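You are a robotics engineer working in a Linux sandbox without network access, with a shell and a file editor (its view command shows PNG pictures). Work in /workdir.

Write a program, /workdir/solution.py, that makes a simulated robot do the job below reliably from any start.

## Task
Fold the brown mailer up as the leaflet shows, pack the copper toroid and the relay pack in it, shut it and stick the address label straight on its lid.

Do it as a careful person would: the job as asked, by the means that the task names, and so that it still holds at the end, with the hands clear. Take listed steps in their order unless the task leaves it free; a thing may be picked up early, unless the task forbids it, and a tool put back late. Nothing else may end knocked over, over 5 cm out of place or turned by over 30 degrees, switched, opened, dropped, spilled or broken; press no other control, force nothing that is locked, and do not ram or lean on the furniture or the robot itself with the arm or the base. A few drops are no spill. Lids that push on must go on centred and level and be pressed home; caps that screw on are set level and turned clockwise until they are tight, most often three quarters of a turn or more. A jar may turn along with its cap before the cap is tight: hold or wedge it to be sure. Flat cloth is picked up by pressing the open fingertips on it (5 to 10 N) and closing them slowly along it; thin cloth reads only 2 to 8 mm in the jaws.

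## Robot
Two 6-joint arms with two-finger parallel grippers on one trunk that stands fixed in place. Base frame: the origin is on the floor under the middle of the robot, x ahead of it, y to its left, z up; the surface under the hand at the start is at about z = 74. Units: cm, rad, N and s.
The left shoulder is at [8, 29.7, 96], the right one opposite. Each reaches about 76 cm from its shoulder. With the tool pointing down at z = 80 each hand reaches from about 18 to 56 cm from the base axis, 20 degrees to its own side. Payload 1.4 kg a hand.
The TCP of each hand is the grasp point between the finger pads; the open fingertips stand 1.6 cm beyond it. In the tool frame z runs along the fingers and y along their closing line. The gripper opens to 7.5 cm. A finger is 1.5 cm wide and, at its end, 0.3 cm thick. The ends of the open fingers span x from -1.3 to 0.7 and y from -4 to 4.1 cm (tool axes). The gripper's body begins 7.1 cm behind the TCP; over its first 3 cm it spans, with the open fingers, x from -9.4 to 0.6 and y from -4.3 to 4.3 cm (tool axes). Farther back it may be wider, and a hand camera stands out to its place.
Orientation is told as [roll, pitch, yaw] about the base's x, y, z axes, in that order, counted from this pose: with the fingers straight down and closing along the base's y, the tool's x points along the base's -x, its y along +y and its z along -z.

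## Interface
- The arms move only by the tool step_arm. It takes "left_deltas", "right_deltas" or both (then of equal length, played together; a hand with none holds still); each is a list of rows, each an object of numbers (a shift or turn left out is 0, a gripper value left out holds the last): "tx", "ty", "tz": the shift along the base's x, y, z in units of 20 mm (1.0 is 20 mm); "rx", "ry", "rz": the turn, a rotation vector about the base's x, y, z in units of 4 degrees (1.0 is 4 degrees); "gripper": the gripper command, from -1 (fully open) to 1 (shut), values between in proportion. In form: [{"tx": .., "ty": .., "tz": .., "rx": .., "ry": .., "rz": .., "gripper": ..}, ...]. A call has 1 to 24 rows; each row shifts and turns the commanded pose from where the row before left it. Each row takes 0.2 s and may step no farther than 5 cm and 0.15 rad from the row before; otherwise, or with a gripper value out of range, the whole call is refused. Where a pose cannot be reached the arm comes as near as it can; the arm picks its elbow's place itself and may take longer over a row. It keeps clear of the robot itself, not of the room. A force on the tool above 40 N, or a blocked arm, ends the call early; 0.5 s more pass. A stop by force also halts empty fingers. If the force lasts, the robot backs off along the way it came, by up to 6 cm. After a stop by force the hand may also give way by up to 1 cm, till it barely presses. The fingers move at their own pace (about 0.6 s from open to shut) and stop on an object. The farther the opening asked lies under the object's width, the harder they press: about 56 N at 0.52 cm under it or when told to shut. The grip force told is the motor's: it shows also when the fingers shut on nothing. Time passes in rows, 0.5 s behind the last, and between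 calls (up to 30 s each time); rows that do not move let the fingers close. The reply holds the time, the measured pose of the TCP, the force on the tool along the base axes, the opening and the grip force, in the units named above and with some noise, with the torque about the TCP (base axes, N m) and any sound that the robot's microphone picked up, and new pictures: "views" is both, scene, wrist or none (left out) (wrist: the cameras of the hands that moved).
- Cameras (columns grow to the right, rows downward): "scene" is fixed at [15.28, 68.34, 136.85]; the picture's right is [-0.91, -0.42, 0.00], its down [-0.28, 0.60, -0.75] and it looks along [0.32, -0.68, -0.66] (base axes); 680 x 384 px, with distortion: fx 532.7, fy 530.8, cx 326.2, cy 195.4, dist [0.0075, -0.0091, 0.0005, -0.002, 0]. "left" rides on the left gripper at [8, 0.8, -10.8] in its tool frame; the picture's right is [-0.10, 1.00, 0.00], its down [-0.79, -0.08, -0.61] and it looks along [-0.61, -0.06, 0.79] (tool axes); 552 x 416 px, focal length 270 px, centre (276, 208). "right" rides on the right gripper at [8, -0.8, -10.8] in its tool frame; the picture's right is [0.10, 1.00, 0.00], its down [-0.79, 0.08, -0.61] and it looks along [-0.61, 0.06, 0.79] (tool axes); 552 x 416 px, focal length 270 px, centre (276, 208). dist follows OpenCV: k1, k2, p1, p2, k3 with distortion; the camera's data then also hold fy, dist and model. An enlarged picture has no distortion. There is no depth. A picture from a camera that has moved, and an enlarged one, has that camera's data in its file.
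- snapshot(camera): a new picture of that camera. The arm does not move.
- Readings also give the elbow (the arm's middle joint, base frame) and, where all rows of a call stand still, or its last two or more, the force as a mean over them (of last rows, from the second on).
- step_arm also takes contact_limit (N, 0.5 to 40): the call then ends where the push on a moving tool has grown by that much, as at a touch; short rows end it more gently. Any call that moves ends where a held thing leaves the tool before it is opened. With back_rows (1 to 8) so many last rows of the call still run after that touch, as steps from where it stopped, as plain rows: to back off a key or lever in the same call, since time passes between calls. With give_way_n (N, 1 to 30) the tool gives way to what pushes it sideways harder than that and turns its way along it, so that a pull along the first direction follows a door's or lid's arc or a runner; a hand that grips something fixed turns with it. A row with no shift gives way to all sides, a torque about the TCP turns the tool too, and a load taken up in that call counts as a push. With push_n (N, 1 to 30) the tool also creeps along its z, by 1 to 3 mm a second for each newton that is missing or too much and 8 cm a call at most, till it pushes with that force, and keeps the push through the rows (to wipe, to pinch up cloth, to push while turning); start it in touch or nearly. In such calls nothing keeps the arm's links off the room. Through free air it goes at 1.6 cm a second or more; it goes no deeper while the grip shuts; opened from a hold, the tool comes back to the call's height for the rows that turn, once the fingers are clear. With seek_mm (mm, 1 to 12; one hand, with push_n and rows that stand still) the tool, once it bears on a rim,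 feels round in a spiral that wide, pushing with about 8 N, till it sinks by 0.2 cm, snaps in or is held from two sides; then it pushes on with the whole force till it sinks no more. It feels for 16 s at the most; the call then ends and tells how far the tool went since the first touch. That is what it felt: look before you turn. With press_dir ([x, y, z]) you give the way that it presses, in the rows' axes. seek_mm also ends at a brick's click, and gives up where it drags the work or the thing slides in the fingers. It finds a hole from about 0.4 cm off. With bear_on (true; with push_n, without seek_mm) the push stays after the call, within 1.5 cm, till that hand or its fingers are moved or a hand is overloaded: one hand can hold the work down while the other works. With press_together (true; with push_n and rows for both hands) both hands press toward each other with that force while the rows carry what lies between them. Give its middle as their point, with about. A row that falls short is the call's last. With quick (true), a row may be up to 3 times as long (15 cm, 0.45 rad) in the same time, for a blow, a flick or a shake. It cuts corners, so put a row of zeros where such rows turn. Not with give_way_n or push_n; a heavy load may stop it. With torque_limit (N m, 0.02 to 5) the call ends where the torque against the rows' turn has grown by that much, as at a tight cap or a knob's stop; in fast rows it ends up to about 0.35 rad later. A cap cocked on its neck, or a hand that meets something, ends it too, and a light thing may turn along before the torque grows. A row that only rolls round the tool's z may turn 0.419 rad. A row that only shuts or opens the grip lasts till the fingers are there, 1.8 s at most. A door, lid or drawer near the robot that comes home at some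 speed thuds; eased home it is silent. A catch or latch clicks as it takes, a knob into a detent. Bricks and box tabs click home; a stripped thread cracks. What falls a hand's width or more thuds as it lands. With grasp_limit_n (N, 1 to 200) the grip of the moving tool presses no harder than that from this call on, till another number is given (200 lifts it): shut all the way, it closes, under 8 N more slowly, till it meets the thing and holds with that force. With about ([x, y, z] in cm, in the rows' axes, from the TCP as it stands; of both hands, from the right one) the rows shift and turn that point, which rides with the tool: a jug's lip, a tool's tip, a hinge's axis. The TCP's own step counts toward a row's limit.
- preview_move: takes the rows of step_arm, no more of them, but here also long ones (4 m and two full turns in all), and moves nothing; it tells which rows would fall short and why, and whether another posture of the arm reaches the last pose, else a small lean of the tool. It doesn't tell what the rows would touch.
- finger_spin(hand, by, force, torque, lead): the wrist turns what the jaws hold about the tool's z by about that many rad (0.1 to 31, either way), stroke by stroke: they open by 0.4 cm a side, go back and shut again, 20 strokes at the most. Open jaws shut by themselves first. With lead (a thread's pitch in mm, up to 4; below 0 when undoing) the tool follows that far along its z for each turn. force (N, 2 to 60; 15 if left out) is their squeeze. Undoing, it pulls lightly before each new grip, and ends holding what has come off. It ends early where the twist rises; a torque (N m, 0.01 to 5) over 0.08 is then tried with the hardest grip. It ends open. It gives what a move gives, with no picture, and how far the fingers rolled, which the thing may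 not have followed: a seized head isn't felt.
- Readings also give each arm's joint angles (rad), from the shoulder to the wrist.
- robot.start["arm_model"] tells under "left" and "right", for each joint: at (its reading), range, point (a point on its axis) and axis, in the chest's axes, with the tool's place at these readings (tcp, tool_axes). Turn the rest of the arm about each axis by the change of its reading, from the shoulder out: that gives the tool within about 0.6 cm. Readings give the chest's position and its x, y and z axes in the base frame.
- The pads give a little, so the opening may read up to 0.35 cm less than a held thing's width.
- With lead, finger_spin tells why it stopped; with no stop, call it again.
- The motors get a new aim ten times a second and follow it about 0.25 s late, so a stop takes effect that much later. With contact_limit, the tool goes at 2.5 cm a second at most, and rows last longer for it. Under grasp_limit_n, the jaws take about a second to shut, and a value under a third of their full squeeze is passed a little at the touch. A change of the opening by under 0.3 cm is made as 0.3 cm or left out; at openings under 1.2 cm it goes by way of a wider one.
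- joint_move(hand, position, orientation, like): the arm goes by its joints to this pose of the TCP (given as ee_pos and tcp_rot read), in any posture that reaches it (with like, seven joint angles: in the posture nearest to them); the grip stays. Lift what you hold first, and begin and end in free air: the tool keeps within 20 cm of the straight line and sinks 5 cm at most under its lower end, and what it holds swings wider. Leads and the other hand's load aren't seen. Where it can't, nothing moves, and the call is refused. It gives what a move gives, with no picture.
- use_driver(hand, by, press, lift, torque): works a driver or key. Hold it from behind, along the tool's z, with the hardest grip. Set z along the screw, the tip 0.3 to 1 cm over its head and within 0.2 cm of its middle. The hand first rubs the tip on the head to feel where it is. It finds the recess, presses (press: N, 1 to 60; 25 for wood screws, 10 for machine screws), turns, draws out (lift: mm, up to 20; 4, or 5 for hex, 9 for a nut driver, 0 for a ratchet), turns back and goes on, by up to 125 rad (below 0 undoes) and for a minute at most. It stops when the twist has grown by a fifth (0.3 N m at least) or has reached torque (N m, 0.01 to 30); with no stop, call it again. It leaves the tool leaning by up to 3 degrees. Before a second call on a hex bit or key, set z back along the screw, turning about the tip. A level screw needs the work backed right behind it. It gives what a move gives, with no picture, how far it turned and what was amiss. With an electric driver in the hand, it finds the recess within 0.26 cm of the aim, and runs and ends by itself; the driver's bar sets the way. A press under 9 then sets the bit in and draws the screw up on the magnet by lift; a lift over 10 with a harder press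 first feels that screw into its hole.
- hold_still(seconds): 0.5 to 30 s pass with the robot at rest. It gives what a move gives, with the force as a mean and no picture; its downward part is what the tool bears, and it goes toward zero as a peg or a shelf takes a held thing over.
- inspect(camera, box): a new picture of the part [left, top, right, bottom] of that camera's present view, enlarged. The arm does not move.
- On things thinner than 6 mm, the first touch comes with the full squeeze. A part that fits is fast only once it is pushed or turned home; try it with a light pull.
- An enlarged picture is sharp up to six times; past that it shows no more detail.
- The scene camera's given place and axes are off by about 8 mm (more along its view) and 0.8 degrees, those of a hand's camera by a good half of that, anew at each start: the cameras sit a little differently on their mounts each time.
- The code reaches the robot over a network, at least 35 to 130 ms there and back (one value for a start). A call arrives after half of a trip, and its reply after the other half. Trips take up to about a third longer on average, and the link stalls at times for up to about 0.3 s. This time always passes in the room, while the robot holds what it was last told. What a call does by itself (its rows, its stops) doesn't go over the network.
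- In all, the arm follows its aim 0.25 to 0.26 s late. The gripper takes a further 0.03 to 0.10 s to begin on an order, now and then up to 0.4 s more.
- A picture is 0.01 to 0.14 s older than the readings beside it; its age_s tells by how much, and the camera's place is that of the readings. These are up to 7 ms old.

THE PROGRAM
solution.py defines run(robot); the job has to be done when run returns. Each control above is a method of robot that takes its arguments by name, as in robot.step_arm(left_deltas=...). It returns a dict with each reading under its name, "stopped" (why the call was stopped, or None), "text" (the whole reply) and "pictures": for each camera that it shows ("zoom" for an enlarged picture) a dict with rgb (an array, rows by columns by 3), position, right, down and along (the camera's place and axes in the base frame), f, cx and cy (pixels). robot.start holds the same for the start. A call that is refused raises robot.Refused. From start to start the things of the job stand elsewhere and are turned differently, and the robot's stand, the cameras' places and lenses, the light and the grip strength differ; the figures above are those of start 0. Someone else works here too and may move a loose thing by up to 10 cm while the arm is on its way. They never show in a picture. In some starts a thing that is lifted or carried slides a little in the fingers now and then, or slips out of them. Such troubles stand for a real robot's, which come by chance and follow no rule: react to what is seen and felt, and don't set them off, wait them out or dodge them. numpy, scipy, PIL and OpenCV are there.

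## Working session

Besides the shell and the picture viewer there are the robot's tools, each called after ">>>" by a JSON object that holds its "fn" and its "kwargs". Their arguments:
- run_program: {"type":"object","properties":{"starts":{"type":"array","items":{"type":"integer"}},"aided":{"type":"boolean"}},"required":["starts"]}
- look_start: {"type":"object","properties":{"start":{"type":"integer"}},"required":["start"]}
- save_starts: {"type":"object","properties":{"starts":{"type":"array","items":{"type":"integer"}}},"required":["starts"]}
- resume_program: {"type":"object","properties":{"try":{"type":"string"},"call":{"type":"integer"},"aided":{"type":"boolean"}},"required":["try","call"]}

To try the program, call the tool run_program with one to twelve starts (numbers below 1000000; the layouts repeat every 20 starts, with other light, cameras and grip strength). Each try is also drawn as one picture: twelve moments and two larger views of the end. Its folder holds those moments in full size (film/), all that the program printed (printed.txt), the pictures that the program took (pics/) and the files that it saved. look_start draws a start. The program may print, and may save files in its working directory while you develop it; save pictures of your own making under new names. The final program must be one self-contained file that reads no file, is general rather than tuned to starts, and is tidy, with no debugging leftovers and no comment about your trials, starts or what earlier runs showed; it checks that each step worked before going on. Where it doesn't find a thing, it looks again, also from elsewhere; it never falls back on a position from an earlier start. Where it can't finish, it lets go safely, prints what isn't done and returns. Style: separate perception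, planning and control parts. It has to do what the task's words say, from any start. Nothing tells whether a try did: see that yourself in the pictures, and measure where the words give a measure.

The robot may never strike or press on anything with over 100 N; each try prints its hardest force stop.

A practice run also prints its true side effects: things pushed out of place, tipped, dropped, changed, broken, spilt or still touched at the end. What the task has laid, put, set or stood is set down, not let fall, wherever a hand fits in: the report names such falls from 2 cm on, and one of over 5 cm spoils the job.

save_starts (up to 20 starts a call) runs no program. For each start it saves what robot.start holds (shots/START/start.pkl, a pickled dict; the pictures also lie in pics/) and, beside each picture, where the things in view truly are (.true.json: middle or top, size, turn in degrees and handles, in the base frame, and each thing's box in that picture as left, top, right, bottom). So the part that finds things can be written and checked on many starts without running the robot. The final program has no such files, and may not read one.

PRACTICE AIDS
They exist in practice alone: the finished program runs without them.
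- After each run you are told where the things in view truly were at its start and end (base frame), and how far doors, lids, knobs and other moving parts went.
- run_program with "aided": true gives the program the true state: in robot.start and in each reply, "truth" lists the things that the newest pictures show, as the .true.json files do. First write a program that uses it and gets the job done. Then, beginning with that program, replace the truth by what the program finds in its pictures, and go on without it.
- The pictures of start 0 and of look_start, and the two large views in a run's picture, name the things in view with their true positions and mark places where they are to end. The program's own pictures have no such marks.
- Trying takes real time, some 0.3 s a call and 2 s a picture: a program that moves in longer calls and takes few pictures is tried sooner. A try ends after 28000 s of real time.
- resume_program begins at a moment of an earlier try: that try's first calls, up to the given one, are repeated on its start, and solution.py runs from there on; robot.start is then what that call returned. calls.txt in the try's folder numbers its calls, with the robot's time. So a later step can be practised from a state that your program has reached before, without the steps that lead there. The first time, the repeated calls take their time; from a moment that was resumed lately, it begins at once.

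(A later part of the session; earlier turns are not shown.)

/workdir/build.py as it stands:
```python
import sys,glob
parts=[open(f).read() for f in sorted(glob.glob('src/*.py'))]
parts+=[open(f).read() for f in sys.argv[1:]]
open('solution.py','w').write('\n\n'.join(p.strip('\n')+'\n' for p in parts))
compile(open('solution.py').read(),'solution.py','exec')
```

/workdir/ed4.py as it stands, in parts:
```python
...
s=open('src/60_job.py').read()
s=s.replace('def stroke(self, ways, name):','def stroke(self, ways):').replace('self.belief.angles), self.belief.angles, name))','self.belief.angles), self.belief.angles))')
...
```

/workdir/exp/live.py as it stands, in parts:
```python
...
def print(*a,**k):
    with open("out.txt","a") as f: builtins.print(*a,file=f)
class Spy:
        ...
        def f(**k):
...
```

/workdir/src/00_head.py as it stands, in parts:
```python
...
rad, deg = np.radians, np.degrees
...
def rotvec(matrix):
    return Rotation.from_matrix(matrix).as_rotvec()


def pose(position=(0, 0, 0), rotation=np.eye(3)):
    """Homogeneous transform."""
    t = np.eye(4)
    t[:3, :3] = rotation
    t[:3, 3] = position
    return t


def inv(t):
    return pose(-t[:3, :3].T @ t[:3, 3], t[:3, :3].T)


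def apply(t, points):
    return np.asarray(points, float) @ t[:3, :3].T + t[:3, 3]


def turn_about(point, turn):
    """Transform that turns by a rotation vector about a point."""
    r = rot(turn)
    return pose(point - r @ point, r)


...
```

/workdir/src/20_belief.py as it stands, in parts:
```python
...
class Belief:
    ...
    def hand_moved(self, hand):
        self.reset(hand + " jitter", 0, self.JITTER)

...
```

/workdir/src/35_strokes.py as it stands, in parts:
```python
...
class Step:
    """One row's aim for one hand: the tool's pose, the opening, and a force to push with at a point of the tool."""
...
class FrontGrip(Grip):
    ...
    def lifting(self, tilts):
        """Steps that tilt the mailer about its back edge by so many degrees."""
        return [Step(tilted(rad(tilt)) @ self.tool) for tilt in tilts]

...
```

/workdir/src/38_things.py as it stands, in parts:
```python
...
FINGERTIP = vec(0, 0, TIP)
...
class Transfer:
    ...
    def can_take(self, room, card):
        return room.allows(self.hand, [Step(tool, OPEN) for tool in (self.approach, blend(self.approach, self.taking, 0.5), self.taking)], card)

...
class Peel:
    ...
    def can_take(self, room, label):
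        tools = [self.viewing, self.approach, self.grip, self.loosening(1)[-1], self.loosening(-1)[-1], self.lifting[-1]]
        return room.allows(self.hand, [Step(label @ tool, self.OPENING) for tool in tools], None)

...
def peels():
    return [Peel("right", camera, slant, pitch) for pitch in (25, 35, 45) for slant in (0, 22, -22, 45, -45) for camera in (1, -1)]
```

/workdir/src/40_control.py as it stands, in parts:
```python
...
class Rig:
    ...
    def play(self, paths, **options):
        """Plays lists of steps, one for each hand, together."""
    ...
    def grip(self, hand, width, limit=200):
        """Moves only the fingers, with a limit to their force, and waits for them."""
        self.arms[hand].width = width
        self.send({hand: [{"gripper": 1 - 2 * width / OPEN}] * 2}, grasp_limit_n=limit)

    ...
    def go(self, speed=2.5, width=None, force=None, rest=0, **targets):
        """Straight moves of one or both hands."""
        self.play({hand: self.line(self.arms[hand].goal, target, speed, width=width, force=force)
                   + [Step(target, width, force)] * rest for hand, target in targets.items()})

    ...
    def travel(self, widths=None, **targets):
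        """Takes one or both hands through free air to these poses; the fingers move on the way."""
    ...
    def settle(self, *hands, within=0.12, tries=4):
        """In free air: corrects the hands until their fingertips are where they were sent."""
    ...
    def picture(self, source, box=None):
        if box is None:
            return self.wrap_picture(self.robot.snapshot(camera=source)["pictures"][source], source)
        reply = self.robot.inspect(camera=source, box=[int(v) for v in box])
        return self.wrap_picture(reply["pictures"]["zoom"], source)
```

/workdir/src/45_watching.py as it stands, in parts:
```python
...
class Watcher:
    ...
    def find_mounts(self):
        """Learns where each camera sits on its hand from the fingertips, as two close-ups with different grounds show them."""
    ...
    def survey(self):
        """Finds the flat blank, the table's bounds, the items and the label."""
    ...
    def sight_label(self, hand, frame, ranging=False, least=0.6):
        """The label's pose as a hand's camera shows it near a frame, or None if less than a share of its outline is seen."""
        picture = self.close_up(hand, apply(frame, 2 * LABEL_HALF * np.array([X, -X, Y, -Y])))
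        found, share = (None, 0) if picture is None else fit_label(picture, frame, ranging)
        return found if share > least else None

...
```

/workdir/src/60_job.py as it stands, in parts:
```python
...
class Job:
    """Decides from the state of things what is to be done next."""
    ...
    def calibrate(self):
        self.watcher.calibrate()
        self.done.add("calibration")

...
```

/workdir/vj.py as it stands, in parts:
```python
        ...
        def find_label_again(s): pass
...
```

View /workdir/v/a.jpg

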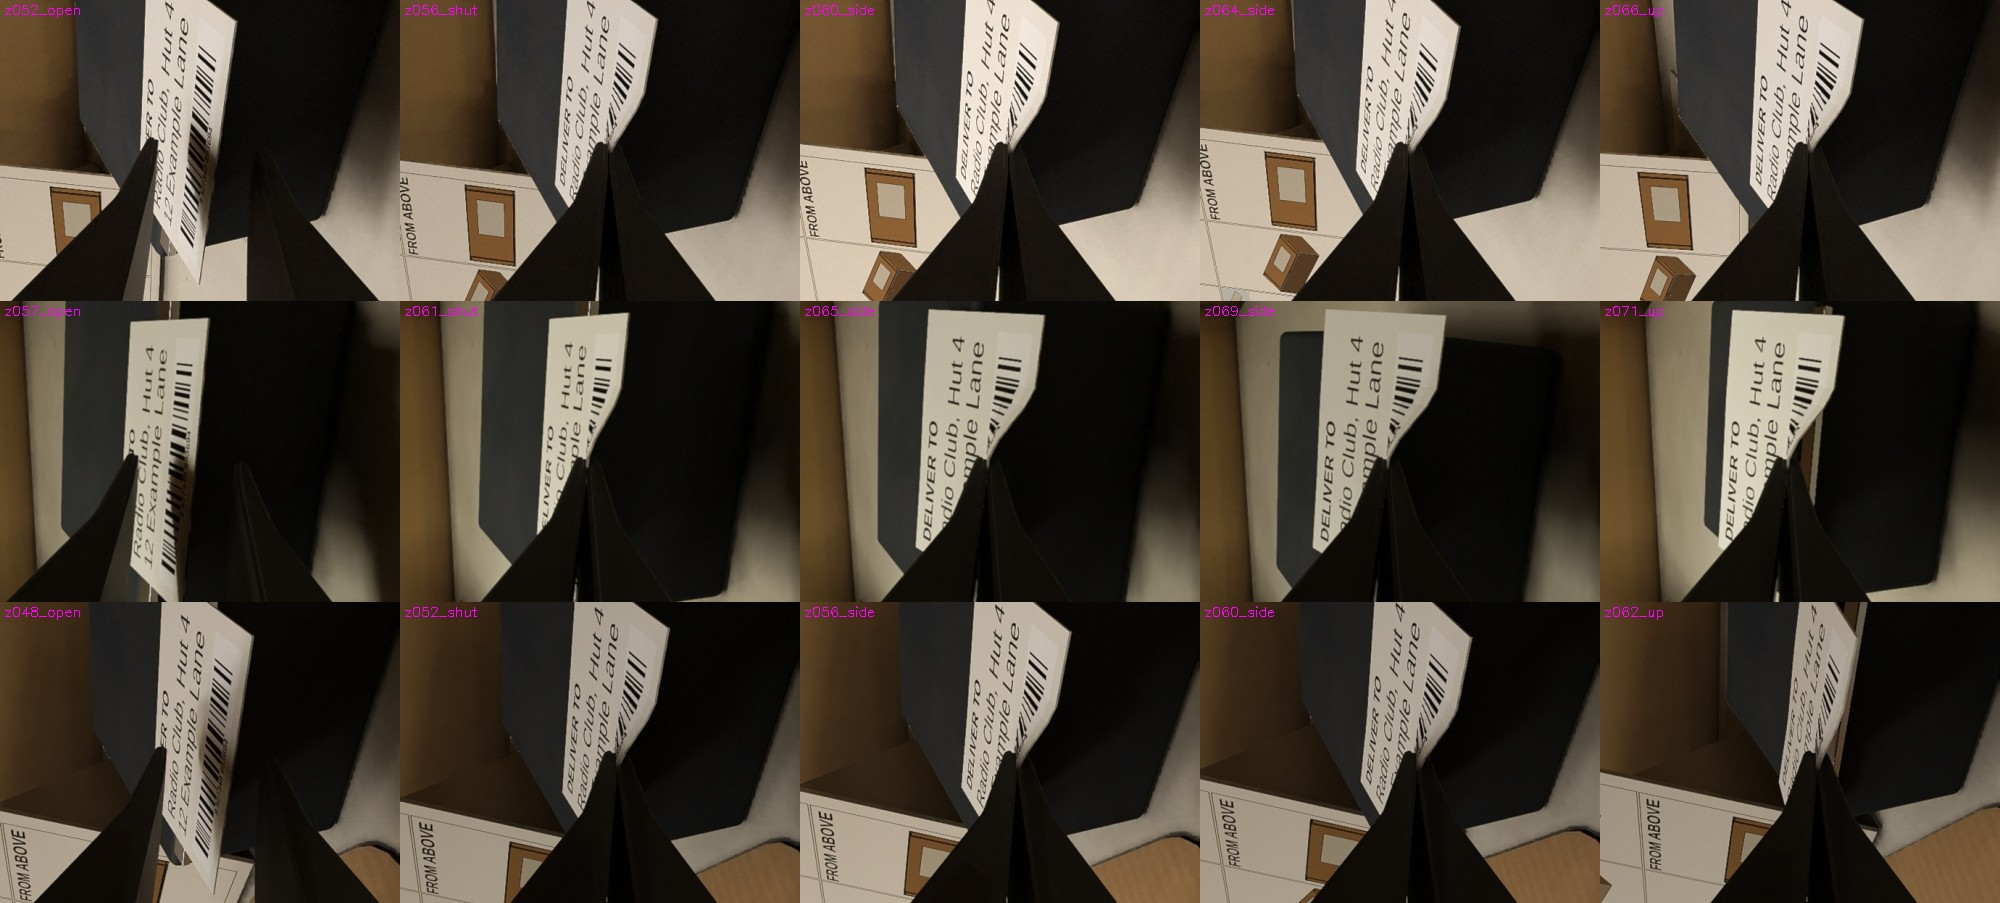

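```bash
cd /workdir && grep -h "shut" runs/136_start*/out.txt | cut -c1-60 | awk 'NR%2==0'; grep -B3 -A3 "stopped" runs/136_start131/out.txt | cut -c1-200; tail -2 runs/136_start131/log.txt; cat > exp/l2.py <<'EOF'
def lnote(job,tag,label,hand='right'):
    rig=job.rig; a=rig.arms[hand]; r=rig.reply
    p=rig.picture(hand,[176,100,376,250]); cv2.imwrite('z%03d_%s.jpg'%(rig.robot.n,tag),p.rgb[...,::-1])
    fr=rig.robot.fresh; t=fr.get('address label',{}); f=next((v for k,v in fr.items() if 'feeder' in k),{})
    print('  %s[%d] tip %s rot %s w %.2f f %s m %s'%(tag,rig.robot.n,apply(inv(label)@a.tool,FINGERTIP).round(2),deg(label[:3,:3].T@rotvec(a.tool[:3,:3]@(label@job.plan.grip)[:3,:3].T)).round(0),a.opening,(label[:3,:3].T@r[hand+'_wrist_force']).round(0),(label[:3,:3].T@r[hand+'_moment']).round(2)),'L',t.get('centre'),t.get('yaw'),t.get('tilt'),t.get('foot_top_z'),'F',f.get('centre'),f.get('yaw'))
    rel=np.linalg.norm(np.subtract(t['centre'],f['centre'])[:2]) if t and f else 5.75
    return t.get('tilt',0)-f.get('tilt',0)>2 or abs(rel-5.75)>0.4 or abs(t.get('yaw',0)-f.get('yaw',0))>1.5
def real_run(robot):
    job=Job(robot); w=job.watcher; rig=job.rig
    w.find_mounts(); w.survey(); w.calibrate(); w.find_label_again()
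    plan=job.plan=next((p for p in peels() if p.can_take(job.room,w.label)),None)
    hand=plan.hand; arm=rig.arms[hand]
    kind=int(np.argmin([abs(w.label[0,3]-x) for x in (47.5,43.1,59.3,36.9)]))
    rig.travel({hand: plan.OPENING}, **{hand: w.label @ plan.viewing})
    rig.settle(hand, within=0.15, tries=2)
    job.belief.hand_moved(hand)
    label = w.sight_label(hand, w.label, ranging=True)
    if kind==3: plan.grip=plan.tool(0,-0.9,0.0); plan.approach=plan.grip@pose(-4*Z)
    else: plan.grip=plan.tool(0,-1.65,0.35)
    rig.go(speed=1.2, **{hand: label @ plan.approach}); rig.settle(hand)
    rig.go(speed=0.6, **{hand: label @ plan.grip})
    rig.settle(hand, within=0.15, tries=3); lnote(job,'open',label)
    for limit in (15, 200):
        with contextlib.suppress(Trouble):
            job.bench.play(label, dict(grasp_limit_n=limit), **{hand: [Step(plan.grip, 0)] * 5})
    lnote(job,'shut',label)
    tip=apply(plan.grip,FINGERTIP)
    tw=lambda ax,angs:[('turn%s%+d'%('xyz'[int(np.argmax(ax))],a),turn_about(tip,ax*rad(a))@plan.grip) for a in angs]+[('zero',plan.grip)]
    sh=lambda ax,ds:[('go%s%+.1f'%('xyz'[int(np.argmax(ax))],a),pose(ax*a)@plan.grip) for a in ds]+[('zero',plan.grip)]
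    Tz,Ty,Tx=tw(Z,(4,8,12,16,-4,-8,-12,-16)),tw(Y,(5,10,15,20,-5,-10,-15,-20)),tw(X,(10,20,30))
    seq=[Tz+Ty,Ty+Tz,sh(Z,(1,2,3,4,-1,-2,-3))+Tx+sh(Y,(1,2,3))+Tz,sh(Y,(-1,-2,-3))+sh(Z,(1,2,3))+Tz][kind]
    for name,tool in seq:
        rig.go(speed=0.6,rest=1,**{hand:label@tool})
        if lnote(job,name,label): print('RELEASED'); break
    job.bench.play(label, **{hand: [Step(tool) for tool in plan.lifting[:3]]}); lnote(job,'up',label)
EOF
python3 build.py exp/live.py exp/l2.py
```

```text
  shut[54] tip [ 0.01 -1.67  0.24] w 0.03 f [-1.6, -1.7, 3.6
  shut[58] tip [ 0.27 -1.87  0.49] w 0.00 f [-0.7, 1.0, -1.7
  shut[63] tip [-0.26 -1.69  0.21] w 0.03 f [-2.6, -2.0, -3.
  shut[56] tip [-0.02 -1.86  0.48] w 0.03 f [-9.9, 3.4, 5.6]
  shut[52] tip [-0.13 -1.65  0.32] w 0.04 f [-10.8, 0.8, 6.2
  shut[56] tip [-0.12 -1.57  0.25] w 0.03 f [-6.2, 0.2, 5.9]
  shut[70] tip [-0.11 -1.8   0.04] w 0.00 f [-5.9, -1.1, 5.5
  shut[60] tip [ 0.21 -1.59  0.25] w 0.03 f [-5.2, 1.8, 4.2]
  shut[61] tip [-0.08 -1.61  0.31] w 0.03 f [-4.0, 1.6, 4.0]
  label right [ 41.7  -40.76  81.6  -58.68] [43.9, -39.9, 81.6] -58.0 0
plan -1 [[-1.0, 0.0, 0.0], [0.0, 0.42, 0.91], [0.0, 0.91, -0.42]]
   [48] the right forearm leant on something, up to 10 N
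   [48] stopped in row 18 (right hand): the arm was blocked; the commanded pose is now the measured one
CRASH Traceback (most recent call last):
  File "solution.py", line 3416, in run
    else: real_run(Spy(robot))
--
  File "solution.py", line 2266, in play
    played = self.send({hand: self.arms[hand].rows(steps[hand], courses[hand]) for hand in paths}, **options)
  File "solution.py", line 2255, in send
    raise Trouble("a hand was stopped")
<run_path>.Trouble: a hand was stopped

46 68.2 l15r15 [36.71, 30.96, 93.76] w0.00 f[2.6, 1.3, -2.1] | [43.94, -42.64, 95.34] w0.00 f[1.9, 0.3, -1.8]
48 72.9 r18 [36.71, 30.96, 93.74] w0.00 f[0.9, -0.1, -0.1] | [36.53, -45.27, 86.06] w2.59 f[-0.3, 3.6, -0.6]
```

>>> {"fn": "run_program", "kwargs": {"starts": [125,133,126,121], "aided": true}}

```text
start 125: the program ran to its end; ended at 105 s after 81 calls; force stops 0; side effects: order label is still touched; picture: runs/137_start125/film.png
truly, at the start (base frame, cm): brown mailer middle [42.9, 6.6, 74.1], turned -85.0 degrees; copper toroid middle [46.2, 35.8, 74.8], turned 150.0 degrees; brown mailer inside top [43.3, 6.7, 74.3], turned -85.0 degrees; relay pack middle [58.9, 34.9, 74.8], turned 101.0 degrees; address label middle [47.5, -33.1, 81.6], turned -98.0 degrees; brown mailer left wall top middle [41.5, 21.3, 74.1], turned to -0.0 degrees (shut 90.0, open 0.0); brown mailer left inner wall middle [41.2, 24.4, 74.1], turned to -0.0 degrees (shut 90.0, open 0.0); brown mailer left front ear middle [34.8, 16.3, 74.1], turned to -0.0 degrees (shut 90.0, open 0.0); brown mailer left outer wall middle [41.8, 18.2, 74.1], turned to -0.0 degrees (shut 90.0, open 0.0); brown mailer right front ear middle [36.8, -4.5, 74.1], turned to -0.0 degrees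 (shut 90.0, open 0.0); brown mailer left back ear middle [49.1, 17.7, 74.1], turned to 0.0 degrees (shut 90.0, open 0.0); brown mailer front wall middle [35.6, 5.9, 74.1], turned to 0.0 degrees (shut 90.0, open 0.0); brown mailer right outer wall middle [44.0, -5.0, 74.1], turned to -0.0 degrees (shut 90.0, open 0.0); brown mailer right wall top middle [44.3, -8.1, 74.1], turned to -0.0 degrees (shut 90.0, open 0.0); brown mailer right inner wall middle [44.6, -11.1, 74.1], turned to -0.0 degrees (shut 90.0, open 0.0); brown mailer back wall middle [50.3, 7.3, 74.1], turned to -0.0 degrees (shut 90.0, open 0.0)
truly, at the end (base frame, cm): brown mailer middle [42.9, 6.6, 74.1], turned -85.0 degrees; copper toroid middle [46.2, 35.8, 74.8], turned 150.0 degrees; brown mailer inside top [43.3, 6.7, 74.3], turned -85.0 degrees; relay pack middle [58.9, 34.9, 74.8], turned 101.0 degrees; address label middle [45.9, -33.3, 82.9], turned -101.0 degrees; label feeder middle [53.1, -33.9, 77.7], turned -98.0 degrees; brown mailer left inner wall middle [41.2, 24.4, 74.1], turned to -0.0 degrees (shut 90.0, open 0.0); brown mailer left wall top middle [41.5, 21.3, 74.1], turned to -0.0 degrees (shut 90.0, open 0.0); brown mailer right inner wall middle [44.6, -11.1, 74.1], turned to -0.0 degrees (shut 90.0, open 0.0); brown mailer left outer wall middle [41.8, 18.2, 74.1], turned to -0.0 degrees (shut 90.0, open 0.0); brown mailer left front ear middle [34.8, 16.3, 74.1], turned to -0.0 degrees (shut 90.0, open 0.0); brown mailer right wall top middle [44.3, -8.1, 74.1], turned to -0.0 degrees (shut 90.0, open 0.0); brown mailer left back ear middle [49.1, 17.7, 74.1], turned to 0.0 degrees (shut 90.0, open 0.0); brown mailer right outer wall middle [44.0, -5.0, 74.1], turned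 to -0.0 degrees (shut 90.0, open 0.0); brown mailer right front ear middle [36.8, -4.5, 74.1], turned to -0.0 degrees (shut 90.0, open 0.0); brown mailer left lid wing middle [56.5, 17.7, 74.1], turned to 0.0 degrees (shut 90.0, open 0.0)
truly, parts that move: brown mailer left wall top turns from 90 (shut) to 0 (open) degrees: -0 at the start, -0 to -0 on the way, -0 at the end; brown mailer left inner wall turns from 90 (shut) to 0 (open) degrees: -0 at the start, -0 to -0 on the way, -0 at the end; brown mailer left front ear turns from 90 (shut) to 0 (open) degrees: -0 at the start, -0 to -0 on the way, -0 at the end; brown mailer left outer wall turns from 90 (shut) to 0 (open) degrees: -0 at the start, -0 to -0 on the way, -0 at the end; brown mailer right front ear turns from 90 (shut) to 0 (open) degrees: -0 at the start, -0 to -0 on the way, -0 at the end; brown mailer left back ear turns from 90 (shut) to 0 (open) degrees: 0 at the start, 0 to 0 on the way, 0 at the end; brown mailer front wall turns from 90 (shut) to 0 (open) degrees: 0 at the start, 0 to 0 on the way, 0 at the end; brown mailer right outer wall turns from 90 (shut) to 0 (open) degrees: -0 at the start, -0 to -0 on the way, -0 at the end

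start 133: the program ran to its end; ended at 110 s after 72 calls; force stops 0; side effects: order label is still touched; picture: runs/137_start133/film.png
truly, at the start (base frame, cm): brown mailer middle [27.1, -6.3, 74.1], turned -87.0 degrees; copper toroid middle [36.2, 21.5, 74.8], turned -39.0 degrees; brown mailer inside top [27.5, -6.3, 74.3], turned -87.0 degrees; relay pack middle [49.9, 8.3, 74.8], turned 79.0 degrees; address label middle [43.1, -32.5, 81.6], turned -77.0 degrees; brown mailer right back ear middle [34.8, -16.5, 74.1], turned to 0.0 degrees (shut 90.0, open 0.0); brown mailer right inner wall middle [27.9, -24.2, 74.1], turned to -0.0 degrees (shut 90.0, open 0.0); brown mailer right wall top middle [27.8, -21.1, 74.1], turned to -0.0 degrees (shut 90.0, open 0.0); brown mailer right outer wall middle [27.6, -18.0, 74.1], turned to -0.0 degrees (shut 90.0, open 0.0); brown mailer right lid wing middle [42.0, -15.4, 74.1], turned to 0.0 degrees (shut 90.0, open 0.0); label feeder middle [48.6, -31.2, 77.7], turned -77.0 degrees; brown mailer left wall top middle [26.4, 8.4, 74.1], turned to -0.0 degrees (shut 90.0, open 0.0); brown mailer left outer wall middle [26.6, 5.3, 74.1], turned to -0.0 degrees (shut 90.0, open 0.0); brown mailer right front ear middle [20.4, -17.1, 74.1], turned to -0.0 degrees (shut 90.0, open 0.0); brown mailer left inner wall middle [26.3, 11.5, 74.1], turned to -0.0 degrees (shut 90.0, open 0.0); brown mailer back wall middle [34.5, -6.0, 74.1], turned to -0.0 degrees (shut 90.0, open 0.0)
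truly, at the end (base frame, cm): brown mailer middle [27.1, -6.3, 74.1], turned -87.0 degrees; copper toroid middle [36.2, 21.5, 74.8], turned -39.0 degrees; brown mailer inside top [27.5, -6.3, 74.3], turned -87.0 degrees; relay pack middle [49.9, 8.3, 74.8], turned 79.0 degrees; address label middle [41.5, -32.7, 83.8], turned -79.0 degrees; label feeder middle [48.6, -31.2, 77.7], turned -77.0 degrees; brown mailer right inner wall middle [27.9, -24.2, 74.1], turned to -0.0 degrees (shut 90.0, open 0.0); brown mailer right wall top middle [27.8, -21.1, 74.1], turned to -0.0 degrees (shut 90.0, open 0.0); brown mailer right back ear middle [34.8, -16.5, 74.1], turned to 0.0 degrees (shut 90.0, open 0.0); brown mailer right lid wing middle [42.0, -15.4, 74.1], turned to 0.0 degrees (shut 90.0, open 0.0); brown mailer right outer wall middle [27.6, -18.0, 74.1], turned to -0.0 degrees (shut 90.0, open 0.0); brown mailer right front ear middle [20.4, -17.1, 74.1], turned to -0.0 degrees (shut 90.0, open 0.0); brown mailer left inner wall middle [26.3, 11.5, 74.1], turned to -0.0 degrees (shut 90.0, open 0.0); brown mailer back wall middle [34.5, -6.0, 74.1], turned to -0.0 degrees (shut 90.0, open 0.0); brown mailer lid middle [41.6, -5.7, 74.1], turned to -0.0 degrees (shut 90.0, open 0.0); brown mailer left wall top middle [26.4, 8.4, 74.1], turned to -0.0 degrees (shut 90.0, open 0.0)
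truly, parts that move: brown mailer right back ear turns from 90 (shut) to 0 (open) degrees: 0 at the start, 0 to 0 on the way, 0 at the end; brown mailer right inner wall turns from 90 (shut) to 0 (open) degrees: -0 at the start, -0 to -0 on the way, -0 at the end; brown mailer right wall top turns from 90 (shut) to 0 (open) degrees: -0 at the start, -0 to -0 on the way, -0 at the end; brown mailer right outer wall turns from 90 (shut) to 0 (open) degrees: -0 at the start, -0 to -0 on the way, -0 at the end; brown mailer right lid wing turns from 90 (shut) to 0 (open) degrees: 0 at the start, 0 to 0 on the way, 0 at the end; brown mailer left wall top turns from 90 (shut) to 0 (open) degrees: -0 at the start, -0 to -0 on the way, -0 at the end; brown mailer left outer wall turns from 90 (shut) to 0 (open) degrees: -0 at the start, -0 to -0 on the way, -0 at the end; brown mailer right front ear turns from 90 (shut) to 0 (open) degrees: -0 at the start, -0 to -0 on the way, -0 at the end

start 126: the program ran to its end; ended at 94 s after 68 calls; force stops 0; side effects: order label is still touched; picture: runs/137_start126/film.png
truly, at the start (base frame, cm): brown mailer middle [40.5, -18.6, 74.1], turned -122.0 degrees; copper toroid middle [39.6, 15.6, 74.8], turned -147.0 degrees; brown mailer inside top [40.9, -18.8, 74.3], turned -122.0 degrees; relay pack middle [51.1, 12.3, 74.8], turned -7.0 degrees; address label middle [59.3, -41.1, 81.6], turned -88.0 degrees; brown mailer right front ear middle [28.9, -23.6, 74.1], turned to -0.0 degrees (shut 90.0, open 0.0); brown mailer right outer wall middle [34.3, -28.5, 74.1], turned to -0.0 degrees (shut 90.0, open 0.0); brown mailer right wall top middle [32.7, -31.1, 74.1], turned to -0.0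 degrees (shut 90.0, open 0.0); brown mailer right inner wall middle [31.1, -33.7, 74.1], turned to -0.0 degrees (shut 90.0, open 0.0); brown mailer front wall middle [34.3, -14.7, 74.1], turned to 0.0 degrees (shut 90.0, open 0.0); brown mailer right back ear middle [41.1, -31.3, 74.1], turned to 0.0 degrees (shut 90.0, open 0.0); brown mailer back wall middle [46.8, -22.5, 74.1], turned to -0.0 degrees (shut 90.0, open 0.0); brown mailer right lid wing middle [47.7, -34.6, 74.1], turned to 0.0 degrees (shut 90.0, open 0.0); brown mailer left front ear middle [40.0, -5.9, 74.1], turned to -0.0 degrees (shut 90.0, open 0.0); brown mailer lid middle [52.9, -26.4, 74.1], turned to -0.0 degrees (shut 90.0, open 0.0); brown mailer left outer wall middle [46.7, -8.7, 74.1], turned to -0.0 degrees (shut 90.0, open 0.0)
truly, at the end (base frame, cm): brown mailer middle [40.4, -18.5, 74.2], turned -122.0 degrees; brown mailer inside top [40.7, -18.7, 74.3], turned -122.0 degrees; address label middle [59.3, -41.1, 81.8], turned -87.0 degrees; label feeder middle [65.0, -40.8, 77.7], turned -87.0 degrees; brown mailer right lid wing middle [47.5, -34.4, 74.2], turned to 0.0 degrees (shut 90.0, open 0.0); brown mailer tuck flap middle [58.4, -29.9, 74.2], turned to -0.0 degrees (shut 90.0, open 0.0); brown mailer lid middle [52.7, -26.2, 74.2], turned to 0.0 degrees (shut 90.0, open 0.0); brown mailer right back ear middle [40.9, -31.1, 74.1], turned to 0.0 degrees (shut 90.0, open 0.0); brown mailer back wall middle [46.6, -22.4, 74.1], turned to 0.0 degrees (shut 90.0, open 0.0); brown mailer left lid wing middle [57.8, -18.0, 74.2], turned to 0.0 degrees (shut 90.0, open 0.0); brown mailer right outer wall middle [34.2, -28.3, 74.2], turned to 0.0 degrees (shut 90.0, open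 0.0); brown mailer right wall top middle [32.5, -31.0, 74.2], turned to -0.0 degrees (shut 90.0, open 0.0); brown mailer right inner wall middle [30.8, -33.5, 74.2], turned to -0.0 degrees (shut 90.0, open 0.0); brown mailer left back ear middle [52.0, -13.5, 74.1], turned to 0.0 degrees (shut 90.0, open 0.0); brown mailer right front ear middle [28.7, -23.4, 74.2], turned to -0.0 degrees (shut 90.0, open 0.0); brown mailer left outer wall middle [46.6, -8.6, 74.1], turned to -0.0 degrees (shut 90.0, open 0.0)
truly, parts that move: brown mailer right front ear turns from 90 (shut) to 0 (open) degrees: -0 at the start, -0 to -0 on the way, -0 at the end; brown mailer right outer wall turns from 90 (shut) to 0 (open) degrees: -0 at the start, -0 to -0 on the way, 0 at the end; brown mailer right wall top turns from 90 (shut) to 0 (open) degrees: -0 at the start, -0 to -0 on the way, -0 at the end; brown mailer right inner wall turns from 90 (shut) to 0 (open) degrees: -0 at the start, -0 to -0 on the way, -0 at the end; brown mailer front wall turns from 90 (shut) to 0 (open) degrees: 0 at the start, 0 to 0 on the way, 0 at the end; brown mailer right back ear turns from 90 (shut) to 0 (open) degrees: 0 at the start, 0 to 0 on the way, 0 at the end; brown mailer back wall turns from 90 (shut) to 0 (open) degrees: -0 at the start, -0 to -0 on the way, 0 at the end; brown mailer right lid wing turns from 90 (shut) to 0 (open) degrees: 0 at the start, 0 to 0 on the way, 0 at the end

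start 121: the program ran to its end; ended at 118 s after 90 calls; force stops 0; side effects: order label is still touched; picture: runs/137_start121/film.png
truly, at the start (base frame, cm): brown mailer middle [36.0, -9.8, 74.1], turned 124.0 degrees; copper toroid middle [37.2, 8.5, 74.8], turned -155.0 degrees; brown mailer inside top [35.7, -10.0, 74.3], turned 124.0 degrees; relay pack middle [46.8, 29.0, 74.8], turned 97.0 degrees; address label middle [36.9, -48.6, 81.6], turned -89.0 degrees; brown mailer left back ear middle [36.0, -22.5, 74.1], turned to 0.0 degrees (shut 90.0, open 0.0); brown mailer left lid wing middle [29.5, -26.0, 74.1], turned to 0.0 degrees (shut 90.0, open 0.0); brown mailer left outer wall middle [42.6, -19.4, 74.1], turned to -0.0 degrees (shut 90.0, open 0.0); brown mailer left wall top middle [44.4, -22.0, 74.1], turned to -0.0 degrees (shut 90.0, open 0.0); brown mailer left inner wall middle [46.1, -24.5, 74.1], turned to -0.0 degrees (shut 90.0, open 0.0); brown mailer back wall middle [30.0, -13.9, 74.1], turned to -0.0 degrees (shut 90.0, open 0.0); brown mailer lid middle [24.0, -18.0, 74.1], turned to -0.0 degrees (shut 90.0, open 0.0); brown mailer right inner wall middle [26.0, 4.9, 74.1], turned to 0.0 degrees (shut 90.0, open 0.0); brown mailer right front ear middle [36.1, 2.9, 74.1], turned to -0.0 degrees (shut 90.0, open 0.0); brown mailer right wall top middle [27.7, 2.4, 74.1], turned to -0.0 degrees (shut 90.0, open 0.0); brown mailer right outer wall middle [29.5, -0.2, 74.1], turned to -0.0 degrees (shut 90.0, open 0.0)
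truly, at the end (base frame, cm): brown mailer middle [36.0, -9.8, 74.1], turned 124.0 degrees; copper toroid middle [37.2, 8.5, 74.8], turned -155.0 degrees; brown mailer inside top [35.7, -10.0, 74.3], turned 124.0 degrees; relay pack middle [46.8, 29.0, 74.8], turned 97.0 degrees; address label middle [33.9, -47.9, 82.0], turned -94.0 degrees; label feeder middle [39.5, -48.3, 77.7], turned -94.0 degrees; brown mailer left lid wing middle [29.5, -26.0, 74.1], turned to 0.0 degrees (shut 90.0, open 0.0); brown mailer left back ear middle [36.0, -22.5, 74.1], turned to 0.0 degrees (shut 90.0, open 0.0); brown mailer left inner wall middle [46.1, -24.5, 74.1], turned to -0.0 degrees (shut 90.0, open 0.0); brown mailer left wall top middle [44.4, -22.0, 74.1], turned to -0.0 degrees (shut 90.0, open 0.0); brown mailer tuck flap middle [18.4, -21.8, 74.1], turned to -0.0 degrees (shut 90.0, open 0.0); brown mailer left outer wall middle [42.6, -19.4, 74.1], turned to -0.0 degrees (shut 90.0, open 0.0); brown mailer lid middle [24.0, -18.0, 74.1], turned to -0.0 degrees (shut 90.0, open 0.0); brown mailer right inner wall middle [26.0, 4.9, 74.1], turned to 0.0 degrees (shut 90.0, open 0.0); brown mailer right front ear middle [36.1, 2.9, 74.1], turned to -0.0 degrees (shut 90.0, open 0.0); brown mailer right wall top middle [27.7, 2.4, 74.1], turned to -0.0 degrees (shut 90.0, open 0.0)
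truly, parts that move: brown mailer left back ear turns from 90 (shut) to 0 (open) degrees: 0 at the start, 0 to 0 on the way, 0 at the end; brown mailer left lid wing turns from 90 (shut) to 0 (open) degrees: 0 at the start, 0 to 0 on the way, 0 at the end; brown mailer left outer wall turns from 90 (shut) to 0 (open) degrees: -0 at the start, -0 to -0 on the way, -0 at the end; brown mailer left wall top turns from 90 (shut) to 0 (open) degrees: -0 at the start, -0 to -0 on the way, -0 at the end; brown mailer left inner wall turns from 90 (shut) to 0 (open) degrees: -0 at the start, -0 to -0 on the way, -0 at the end; brown mailer back wall turns from 90 (shut) to 0 (open) degrees: -0 at the start, -0 to -0 on the way, -0 at the end; brown mailer lid turns from 90 (shut) to 0 (open) degrees: -0 at the start, -0 to -0 on the way, -0 at the end; brown mailer right inner wall turns from 90 (shut) to 0 (open) degrees: 0 at the start, 0 to 0 on the way, 0 at the end
```

```bash
cd /workdir; for t in 125 133 126 121; do echo "== $t"; grep -E "RELE|CRASH|Trouble|tip" runs/137_start$t/out.txt | cut -c1-190 | tr -s ' '; done
```

```text
== 125
 open[52] tip [-0.32 -1.61 0.44] rot [ 0. -0. 1.] w 2.61 f [-1. -3. 4.] m [ 0.16 0.04 -0.1 ] L [47.5, -33.1, 81.6] -98.0 0 [81.5, 81.6] F [53.2, -33.9, 77.7] -98.0
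 shut[55] tip [-0.06 -1.63 0.47] rot [ 1. -0. 0.] w 0.03 f [-1. -7. 6.] m [-0.03 0.08 0.01] L [47.5, -33.1, 81.9] -98.0 0 [81.5, 82.3] F [53.2, -33.9, 77.7] -98.0
 turnz+4[57] tip [-0.06 -1.62 0.43] rot [1. 1. 4.] w 0.03 f [-3. 2. 5.] m [-0.08 0.1 -0.33] L [47.5, -33.1, 81.9] -98.0 0 [81.5, 82.3] F [53.2, -33.9, 77.7] -98.0
 turnz+8[59] tip [-0.09 -1.63 0.45] rot [1. 1. 8.] w 0.03 f [-3. -0. 4.] m [-0.11 0.25 -0.42] L [47.5, -33.1, 81.9] -98.0 0 [81.5, 82.3] F [53.2, -33.9, 77.7] -98.0
 turnz+12[61] tip [-0.1 -1.68 0.44] rot [ 1. 2. 12.] w 0.06 f [-3. 1. 4.] m [-0.13 0.33 -0.37] L [47.5, -33.1, 81.9] -98.0 0 [81.5, 82.3] F [53.2, -33.9, 77.7] -98.0
 turnz+16[63] tip [-0.15 -1.7 0.46] rot [ 0. 2. 16.] w 0.12 f [-3. 2. -8.] m [ 0.11 0.33 -0.34] L [47.5, -33.1, 81.9] -98.0 0 [81.5, 82.3] F [53.2, -33.9, 77.7] -98.0
 turnz-4[65] tip [ 0.01 -1.68 0.46] rot [ 0. -1. -3.] w 0.03 f [ 3. -3. -3.] m [ 0.09 -0.1 0.39] L [47.5, -33.1, 81.9] -98.0 0 [81.5, 82.3] F [53.2, -33.9, 77.7] -98.0
 turnz-8[67] tip [ 0.02 -1.73 0.49] rot [-0. -2. -7.] w 0.06 f [ 2. -1. -5.] m [ 0.08 -0.33 0.25] L [47.5, -33.1, 81.9] -98.0 0 [81.5, 82.3] F [53.2, -33.9, 77.7] -98.0
 turnz-12[69] tip [ 0.06 -1.76 0.52] rot [ -0. -3. -11.] w 0.09 f [ 3. -2. -5.] m [ 0.08 -0.33 0.42] L [47.5, -33.1, 81.9] -98.0 0 [81.5, 82.3] F [53.2, -33.9, 77.7] -98.0
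 turnz-16[71] tip [ 0.07 -1.79 0.55] rot [ -0. -3. -15.] w 0.12 f [ 3. -3. -3.] m [ 0.08 -0.35 0.51] L [47.5, -33.1, 81.9] -98.0 0 [81.5, 82.4] F [53.2, -33.9, 77.7] -98.0
 zero[73] tip [-0.02 -1.67 0.46] rot [ 1. -0. 0.] w 0.03 f [-3. 3. 5.] m [-0.15 -0.09 -0.28] L [47.5, -33.1, 81.9] -98.0 0 [81.5, 82.3] F [53.2, -33.9, 77.7] -98.0
 turny+5[75] tip [-0.04 -1.65 0.45] rot [0. 3. 1.] w 0.06 f [-2. 2. -8.] m [ 0.14 -0.47 0.1 ] L [47.5, -33.1, 81.9] -98.0 0 [81.5, 82.3] F [53.2, -33.9, 77.7] -98.0
 turny+10[77] tip [-0.06 -1.63 0.46] rot [0. 8. 1.] w 0.17 f [-3. 3. -9.] m [ 0.08 -0.62 0.03] L [47.5, -33.1, 81.9] -98.0 0 [81.5, 82.3] F [53.2, -33.9, 77.7] -98.0
 turny+15[79] tip [-0.07 -1.71 0.53] rot [ 1. 14. 0.] w 0.00 f [-1. 1. -4.] m [-0.12 -0.12 -0.02] L [47.4, -33.1, 82.1] -100.0 20 [80.8, 83.4] F [53.1, -33.9, 77.7] -98.0
RELEASED
 up[81] tip [ 0.21 -3.08 2.2 ] rot [-0. 1. -1.] w 0.00 f [ 2. 3. -8.] m [0.1 0.17 0.07] L [45.9, -33.3, 82.9] -101.0 28 [81.6, 84.2] F [53.1, -33.9, 77.7] -98.0
== 133
 open[61] tip [-0.01 -1.66 0.23] rot [-0. 0. -0.] w 2.60 f [-0. -3. 3.] m [ 0.11 -0.04 0.13] L [43.1, -32.5, 81.6] -77.0 0 [81.5, 81.6] F [48.6, -31.2, 77.7] -77.0
 shut[64] tip [-0.01 -1.71 0.05] rot [-1. 0. -0.] w 0.00 f [-1. -5. 6.] m [-0.05 -0.24 -0.02] L [43.1, -32.5, 81.9] -77.0 0 [81.5, 82.3] F [48.6, -31.2, 77.7] -77.0
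 turny+5[66] tip [-0.06 -1.72 0.08] rot [-0. 2. 1.] w 0.00 f [-3. -3. 5.] m [-0.11 -0.66 -0.09] L [43.1, -32.5, 81.9] -77.0 0 [81.5, 82.3] F [48.6, -31.2, 77.7] -77.0
 turny+10[68] tip [-0.06 -1.73 0.05] rot [1. 4. 2.] w 0.05 f [-2. -3. 4.] m [-0.14 -1. 0.23] L [43.1, -32.5, 81.9] -77.0 0 [81.5, 82.3] F [48.6, -31.2, 77.7] -77.0
 turny+15[70] tip [-0.19 -1.71 0.3 ] rot [-0. 15. 0.] w 0.00 f [-2. -1. 4.] m [ 0.01 -0.12 -0.02] L [43.0, -32.5, 82.1] -80.0 16 [81.1, 83.1] F [48.6, -31.2, 77.7] -77.0
RELEASED
 up[72] tip [-0.38 -3.15 2.69] rot [1. 1. 1.] w 0.00 f [ 2. 2. -6.] m [0.13 0.09 0.04] L [41.5, -32.7, 83.8] -79.0 24 [82.6, 84.9] F [48.6, -31.2, 77.7] -77.0
== 126
 open[47] tip [-0.06 -1.57 0.33] rot [ 0. 0. -0.] w 2.60 f [2. 0. 1.] m [ 0.1 -0.07 0.02] L [59.3, -41.1, 81.6] -88.0 0 [81.5, 81.6] F [65.0, -40.8, 77.7] -88.0
 shut[50] tip [-0.12 -1.63 0.31] rot [ 0. 0. -0.] w 0.02 f [1. 0. 2.] m [-0.12 0.01 0.14] L [59.3, -41.1, 81.9] -88.0 0 [81.5, 82.3] F [65.0, -40.8, 77.7] -88.0
 goz+1.0[52] tip [-0.14 -1.67 0.42] rot [-1. 0. -0.] w 0.02 f [ 2. 10. -12.] m [ 0.2 -0.28 -0.09] L [59.3, -41.0, 81.9] -88.0 0 [81.5, 82.4] F [65.0, -40.8, 77.7] -88.0
 goz+2.0[54] tip [-0.24 -1.94 0.52] rot [-3. 1. 0.] w 0.02 f [ 4. 14. -15.] m [ 0.17 -0.34 -0.12] L [59.0, -41.0, 82.0] -88.0 0 [81.5, 82.4] F [64.7, -40.7, 77.7] -88.0
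 goz+3.0[56] tip [-0.43 -2.36 0.6 ] rot [-4. 1. 0.] w 0.04 f [ 2. 14. -15.] m [ 0.11 -0.4 -0.16] L [58.5, -40.9, 82.0] -88.0 0 [81.5, 82.5] F [64.2, -40.6, 77.7] -88.0
 goz+4.0[58] tip [-0.51 -2.74 0.7 ] rot [-6. 1. 0.] w 0.04 f [ -0. 10. -14.] m [ 0.12 -0.46 -0.06] L [58.1, -40.8, 82.0] -88.0 0 [81.5, 82.5] F [63.8, -40.6, 77.7] -88.0
 goz-1.0[60] tip [-0.17 -2.05 0.22] rot [ 1. -0. 0.] w 0.02 f [ -5. -18. 12.] m [-0.22 0.13 0.04] L [58.9, -40.9, 81.9] -88.0 0 [81.5, 82.3] F [64.5, -40.7, 77.7] -88.0
 goz-2.0[62] tip [-0.08 -1.84 0.09] rot [ 3. -1. -0.] w 0.02 f [ -5. -21. 14.] m [-0.15 0.21 0.1 ] L [59.1, -41.0, 81.9] -87.0 0 [81.5, 82.2] F [64.8, -40.8, 77.7] -87.0
 goz-3.0[64] tip [ 0.05 -1.61 0.02] rot [ 5. -1. -0.] w 0.02 f [ -3. -22. 14.] m [0. 0.34 0.27] L [59.3, -41.1, 81.8] -87.0 0 [81.5, 82.2] F [65.0, -40.8, 77.7] -87.0
 zero[66] tip [-0.02 -1.63 0.3 ] rot [ 0. -0. -0.] w 0.02 f [ 2. 9. -9.] m [ 0.2 -0.08 0.19] L [59.3, -41.1, 81.9] -87.0 0 [81.5, 82.3] F [65.0, -40.8, 77.7] -87.0
 turnx+10[68] tip [-0.04 -1.69 0.14] rot [ 9. -0. -0.] w 0.02 f [0. 6. 1.] m [-0.14 -0.23 -0.3 ] L [59.3, -41.1, 81.8] -87.0 0 [81.5, 82.1] F [65.0, -40.8, 77.7] -87.0
CRASH Traceback (most recent call last):
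 raise Trouble(f"out of the {self.hand} arm's reach")
<run_path>.Trouble: out of the right arm's reach
== 121
 open[51] tip [ 0.21 -1.05 -0.11] rot [-0. 0. -0.] w 2.59 f [-2. -1. -4.] m [ 0.07 -0.08 0.03] L [36.9, -48.6, 81.6] -89.0 0 [81.5, 81.6] F [42.6, -48.4, 77.7] -89.0
 shut[54] tip [ 0.04 -0.89 -0.1 ] rot [-0. -0. 0.] w 0.03 f [ 0. -2. -0.] m [ 0. -0.13 0.24] L [36.9, -48.6, 81.9] -89.0 0 [81.5, 82.3] F [42.6, -48.4, 77.7] -89.0
 goy-1.0[56] tip [ 0.11 -0.97 -0.08] rot [-0. -1. 1.] w 0.03 f [ 1. 13. -2.] m [-0.05 0.06 -0.14] L [36.9, -48.6, 81.9] -89.0 0 [81.5, 82.3] F [42.6, -48.4, 77.7] -89.0
 goy-2.0[58] tip [ 0.13 -1.96 -0.06] rot [-0. -1. 1.] w 0.03 f [ 4. 15. -4.] m [-0.01 0.13 -0.15] L [35.9, -48.6, 81.9] -89.0 0 [81.5, 82.3] F [41.6, -48.6, 77.8] -89.0
 goy-3.0[60] tip [ 0.05 -3.14 -0.06] rot [-0. -1. 1.] w 0.03 f [ 3. 13. -1.] m [-0.09 0.05 -0.18] L [34.8, -48.6, 81.9] -90.0 0 [81.5, 82.3] F [40.5, -48.6, 77.7] -90.0
 zero[62] tip [-0.07 -2.16 -0.12] rot [ 0. 1. -0.] w 0.03 f [ -4. -18. 8.] m [-0.06 -0.39 0.16] L [35.5, -48.6, 81.9] -90.0 0 [81.5, 82.3] F [41.2, -48.6, 77.7] -90.0
 goz+1.0[64] tip [-0.16 -2.08 -0.03] rot [-2. 1. -1.] w 0.05 f [ -1. -12. -5.] m [ 0.04 -0.44 0.24] L [35.6, -48.6, 81.9] -91.0 0 [81.5, 82.3] F [41.3, -48.6, 77.7] -91.0
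 goz+2.0[66] tip [-0.22 -2. 0.04] rot [-4. 1. -2.] w 0.05 f [ 1. -7. -9.] m [-0.04 -0.27 0.35] L [35.7, -48.5, 82.0] -91.0 0 [81.5, 82.4] F [41.3, -48.6, 77.7] -91.0
 goz+3.0[68] tip [-0.33 -1.99 0.14] rot [-6. 1. -2.] w 0.05 f [ -1. -0. -16.] m [-0.02 -0.3 0.27] L [35.7, -48.4, 82.0] -91.0 0 [81.5, 82.5] F [41.4, -48.5, 77.7] -91.0
 zero[70] tip [-0.37 -1.95 -0.14] rot [-0. 1. -0.] w 0.03 f [ -4. -16. 11.] m [-0.08 -0.16 0. ] L [35.7, -48.4, 81.9] -91.0 0 [81.5, 82.3] F [41.4, -48.5, 77.7] -91.0
 turnz+4[72] tip [-0.53 -1.86 -0.15] rot [-0. 2. 4.] w 0.03 f [ -7. -14. 7.] m [-0.05 -0.3 -0.28] L [35.8, -48.4, 81.9] -91.0 0 [81.5, 82.3] F [41.4, -48.5, 77.7] -91.0
 turnz+8[74] tip [-0.5 -1.91 -0.1 ] rot [-1. 3. 7.] w 0.03 f [ -7. -10. 8.] m [-0.09 -0.15 -0.32] L [35.8, -48.4, 81.9] -91.0 0 [81.5, 82.3] F [41.4, -48.5, 77.7] -91.0
 turnz+12[76] tip [-0.51 -1.95 -0.07] rot [-1. 5. 10.] w 0.03 f [-6. -9. 6.] m [-0.1 0.05 -0.27] L [35.8, -48.4, 81.9] -91.0 0 [81.5, 82.3] F [41.4, -48.5, 77.7] -91.0
 turnz+16[78] tip [-0.42 -2.1 -0.05] rot [-2. 6. 13.] w 0.03 f [-6. -8. 6.] m [-0.11 0.1 -0.44] L [35.8, -48.4, 82.0] -91.0 0 [81.5, 82.4] F [41.4, -48.5, 77.7] -91.0
 turnz-4[80] tip [-0.27 -1.72 -0.25] rot [ 0. -1. -3.] w 0.03 f [ 4. -12. 0.] m [-0.04 -0.26 0.4 ] L [35.8, -48.4, 81.9] -91.0 0 [81.5, 82.3] F [41.4, -48.5, 77.7] -91.0
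 turnz-8[82] tip [-0.18 -1.68 -0.27] rot [ 0. -2. -7.] w 0.05 f [ 2. -13. 6.] m [-0.05 -0.28 0.39] L [35.8, -48.4, 81.9] -92.0 0 [81.5, 82.3] F [41.4, -48.5, 77.7] -91.0
 turnz-12[84] tip [-0.27 -1.53 -0.31] rot [ -0. -2. -11.] w 0.06 f [ 1. -10. 4.] m [-0.07 -0.42 0.26] L [35.9, -48.2, 81.9] -92.0 0 [81.5, 82.3] F [41.5, -48.5, 77.7] -92.0
 turnz-16[86] tip [-0.21 -1.51 -0.32] rot [ -0. -3. -15.] w 0.10 f [ 2. -10. 4.] m [-0.06 -0.45 0.55] L [35.9, -48.2, 81.9] -92.0 0 [81.5, 82.3] F [41.5, -48.5, 77.7] -92.0
 zero[88] tip [-0.47 -1.38 -0.26] rot [-1. 1. 0.] w 0.03 f [-6. -7. 1.] m [-0.03 -0.26 -0.19] L [35.9, -48.2, 81.9] -92.0 0 [81.5, 82.4] F [41.5, -48.5, 77.7] -92.0
 up[90] tip [-0.75 -3.52 -0.09] rot [-5. 1. -1.] w 0.05 f [ 3. 8. -16.] m [-0.06 0.06 0.02] L [33.9, -47.9, 82.0] -94.0 0 [81.5, 82.5] F [39.5, -48.3, 77.7] -94.0
```

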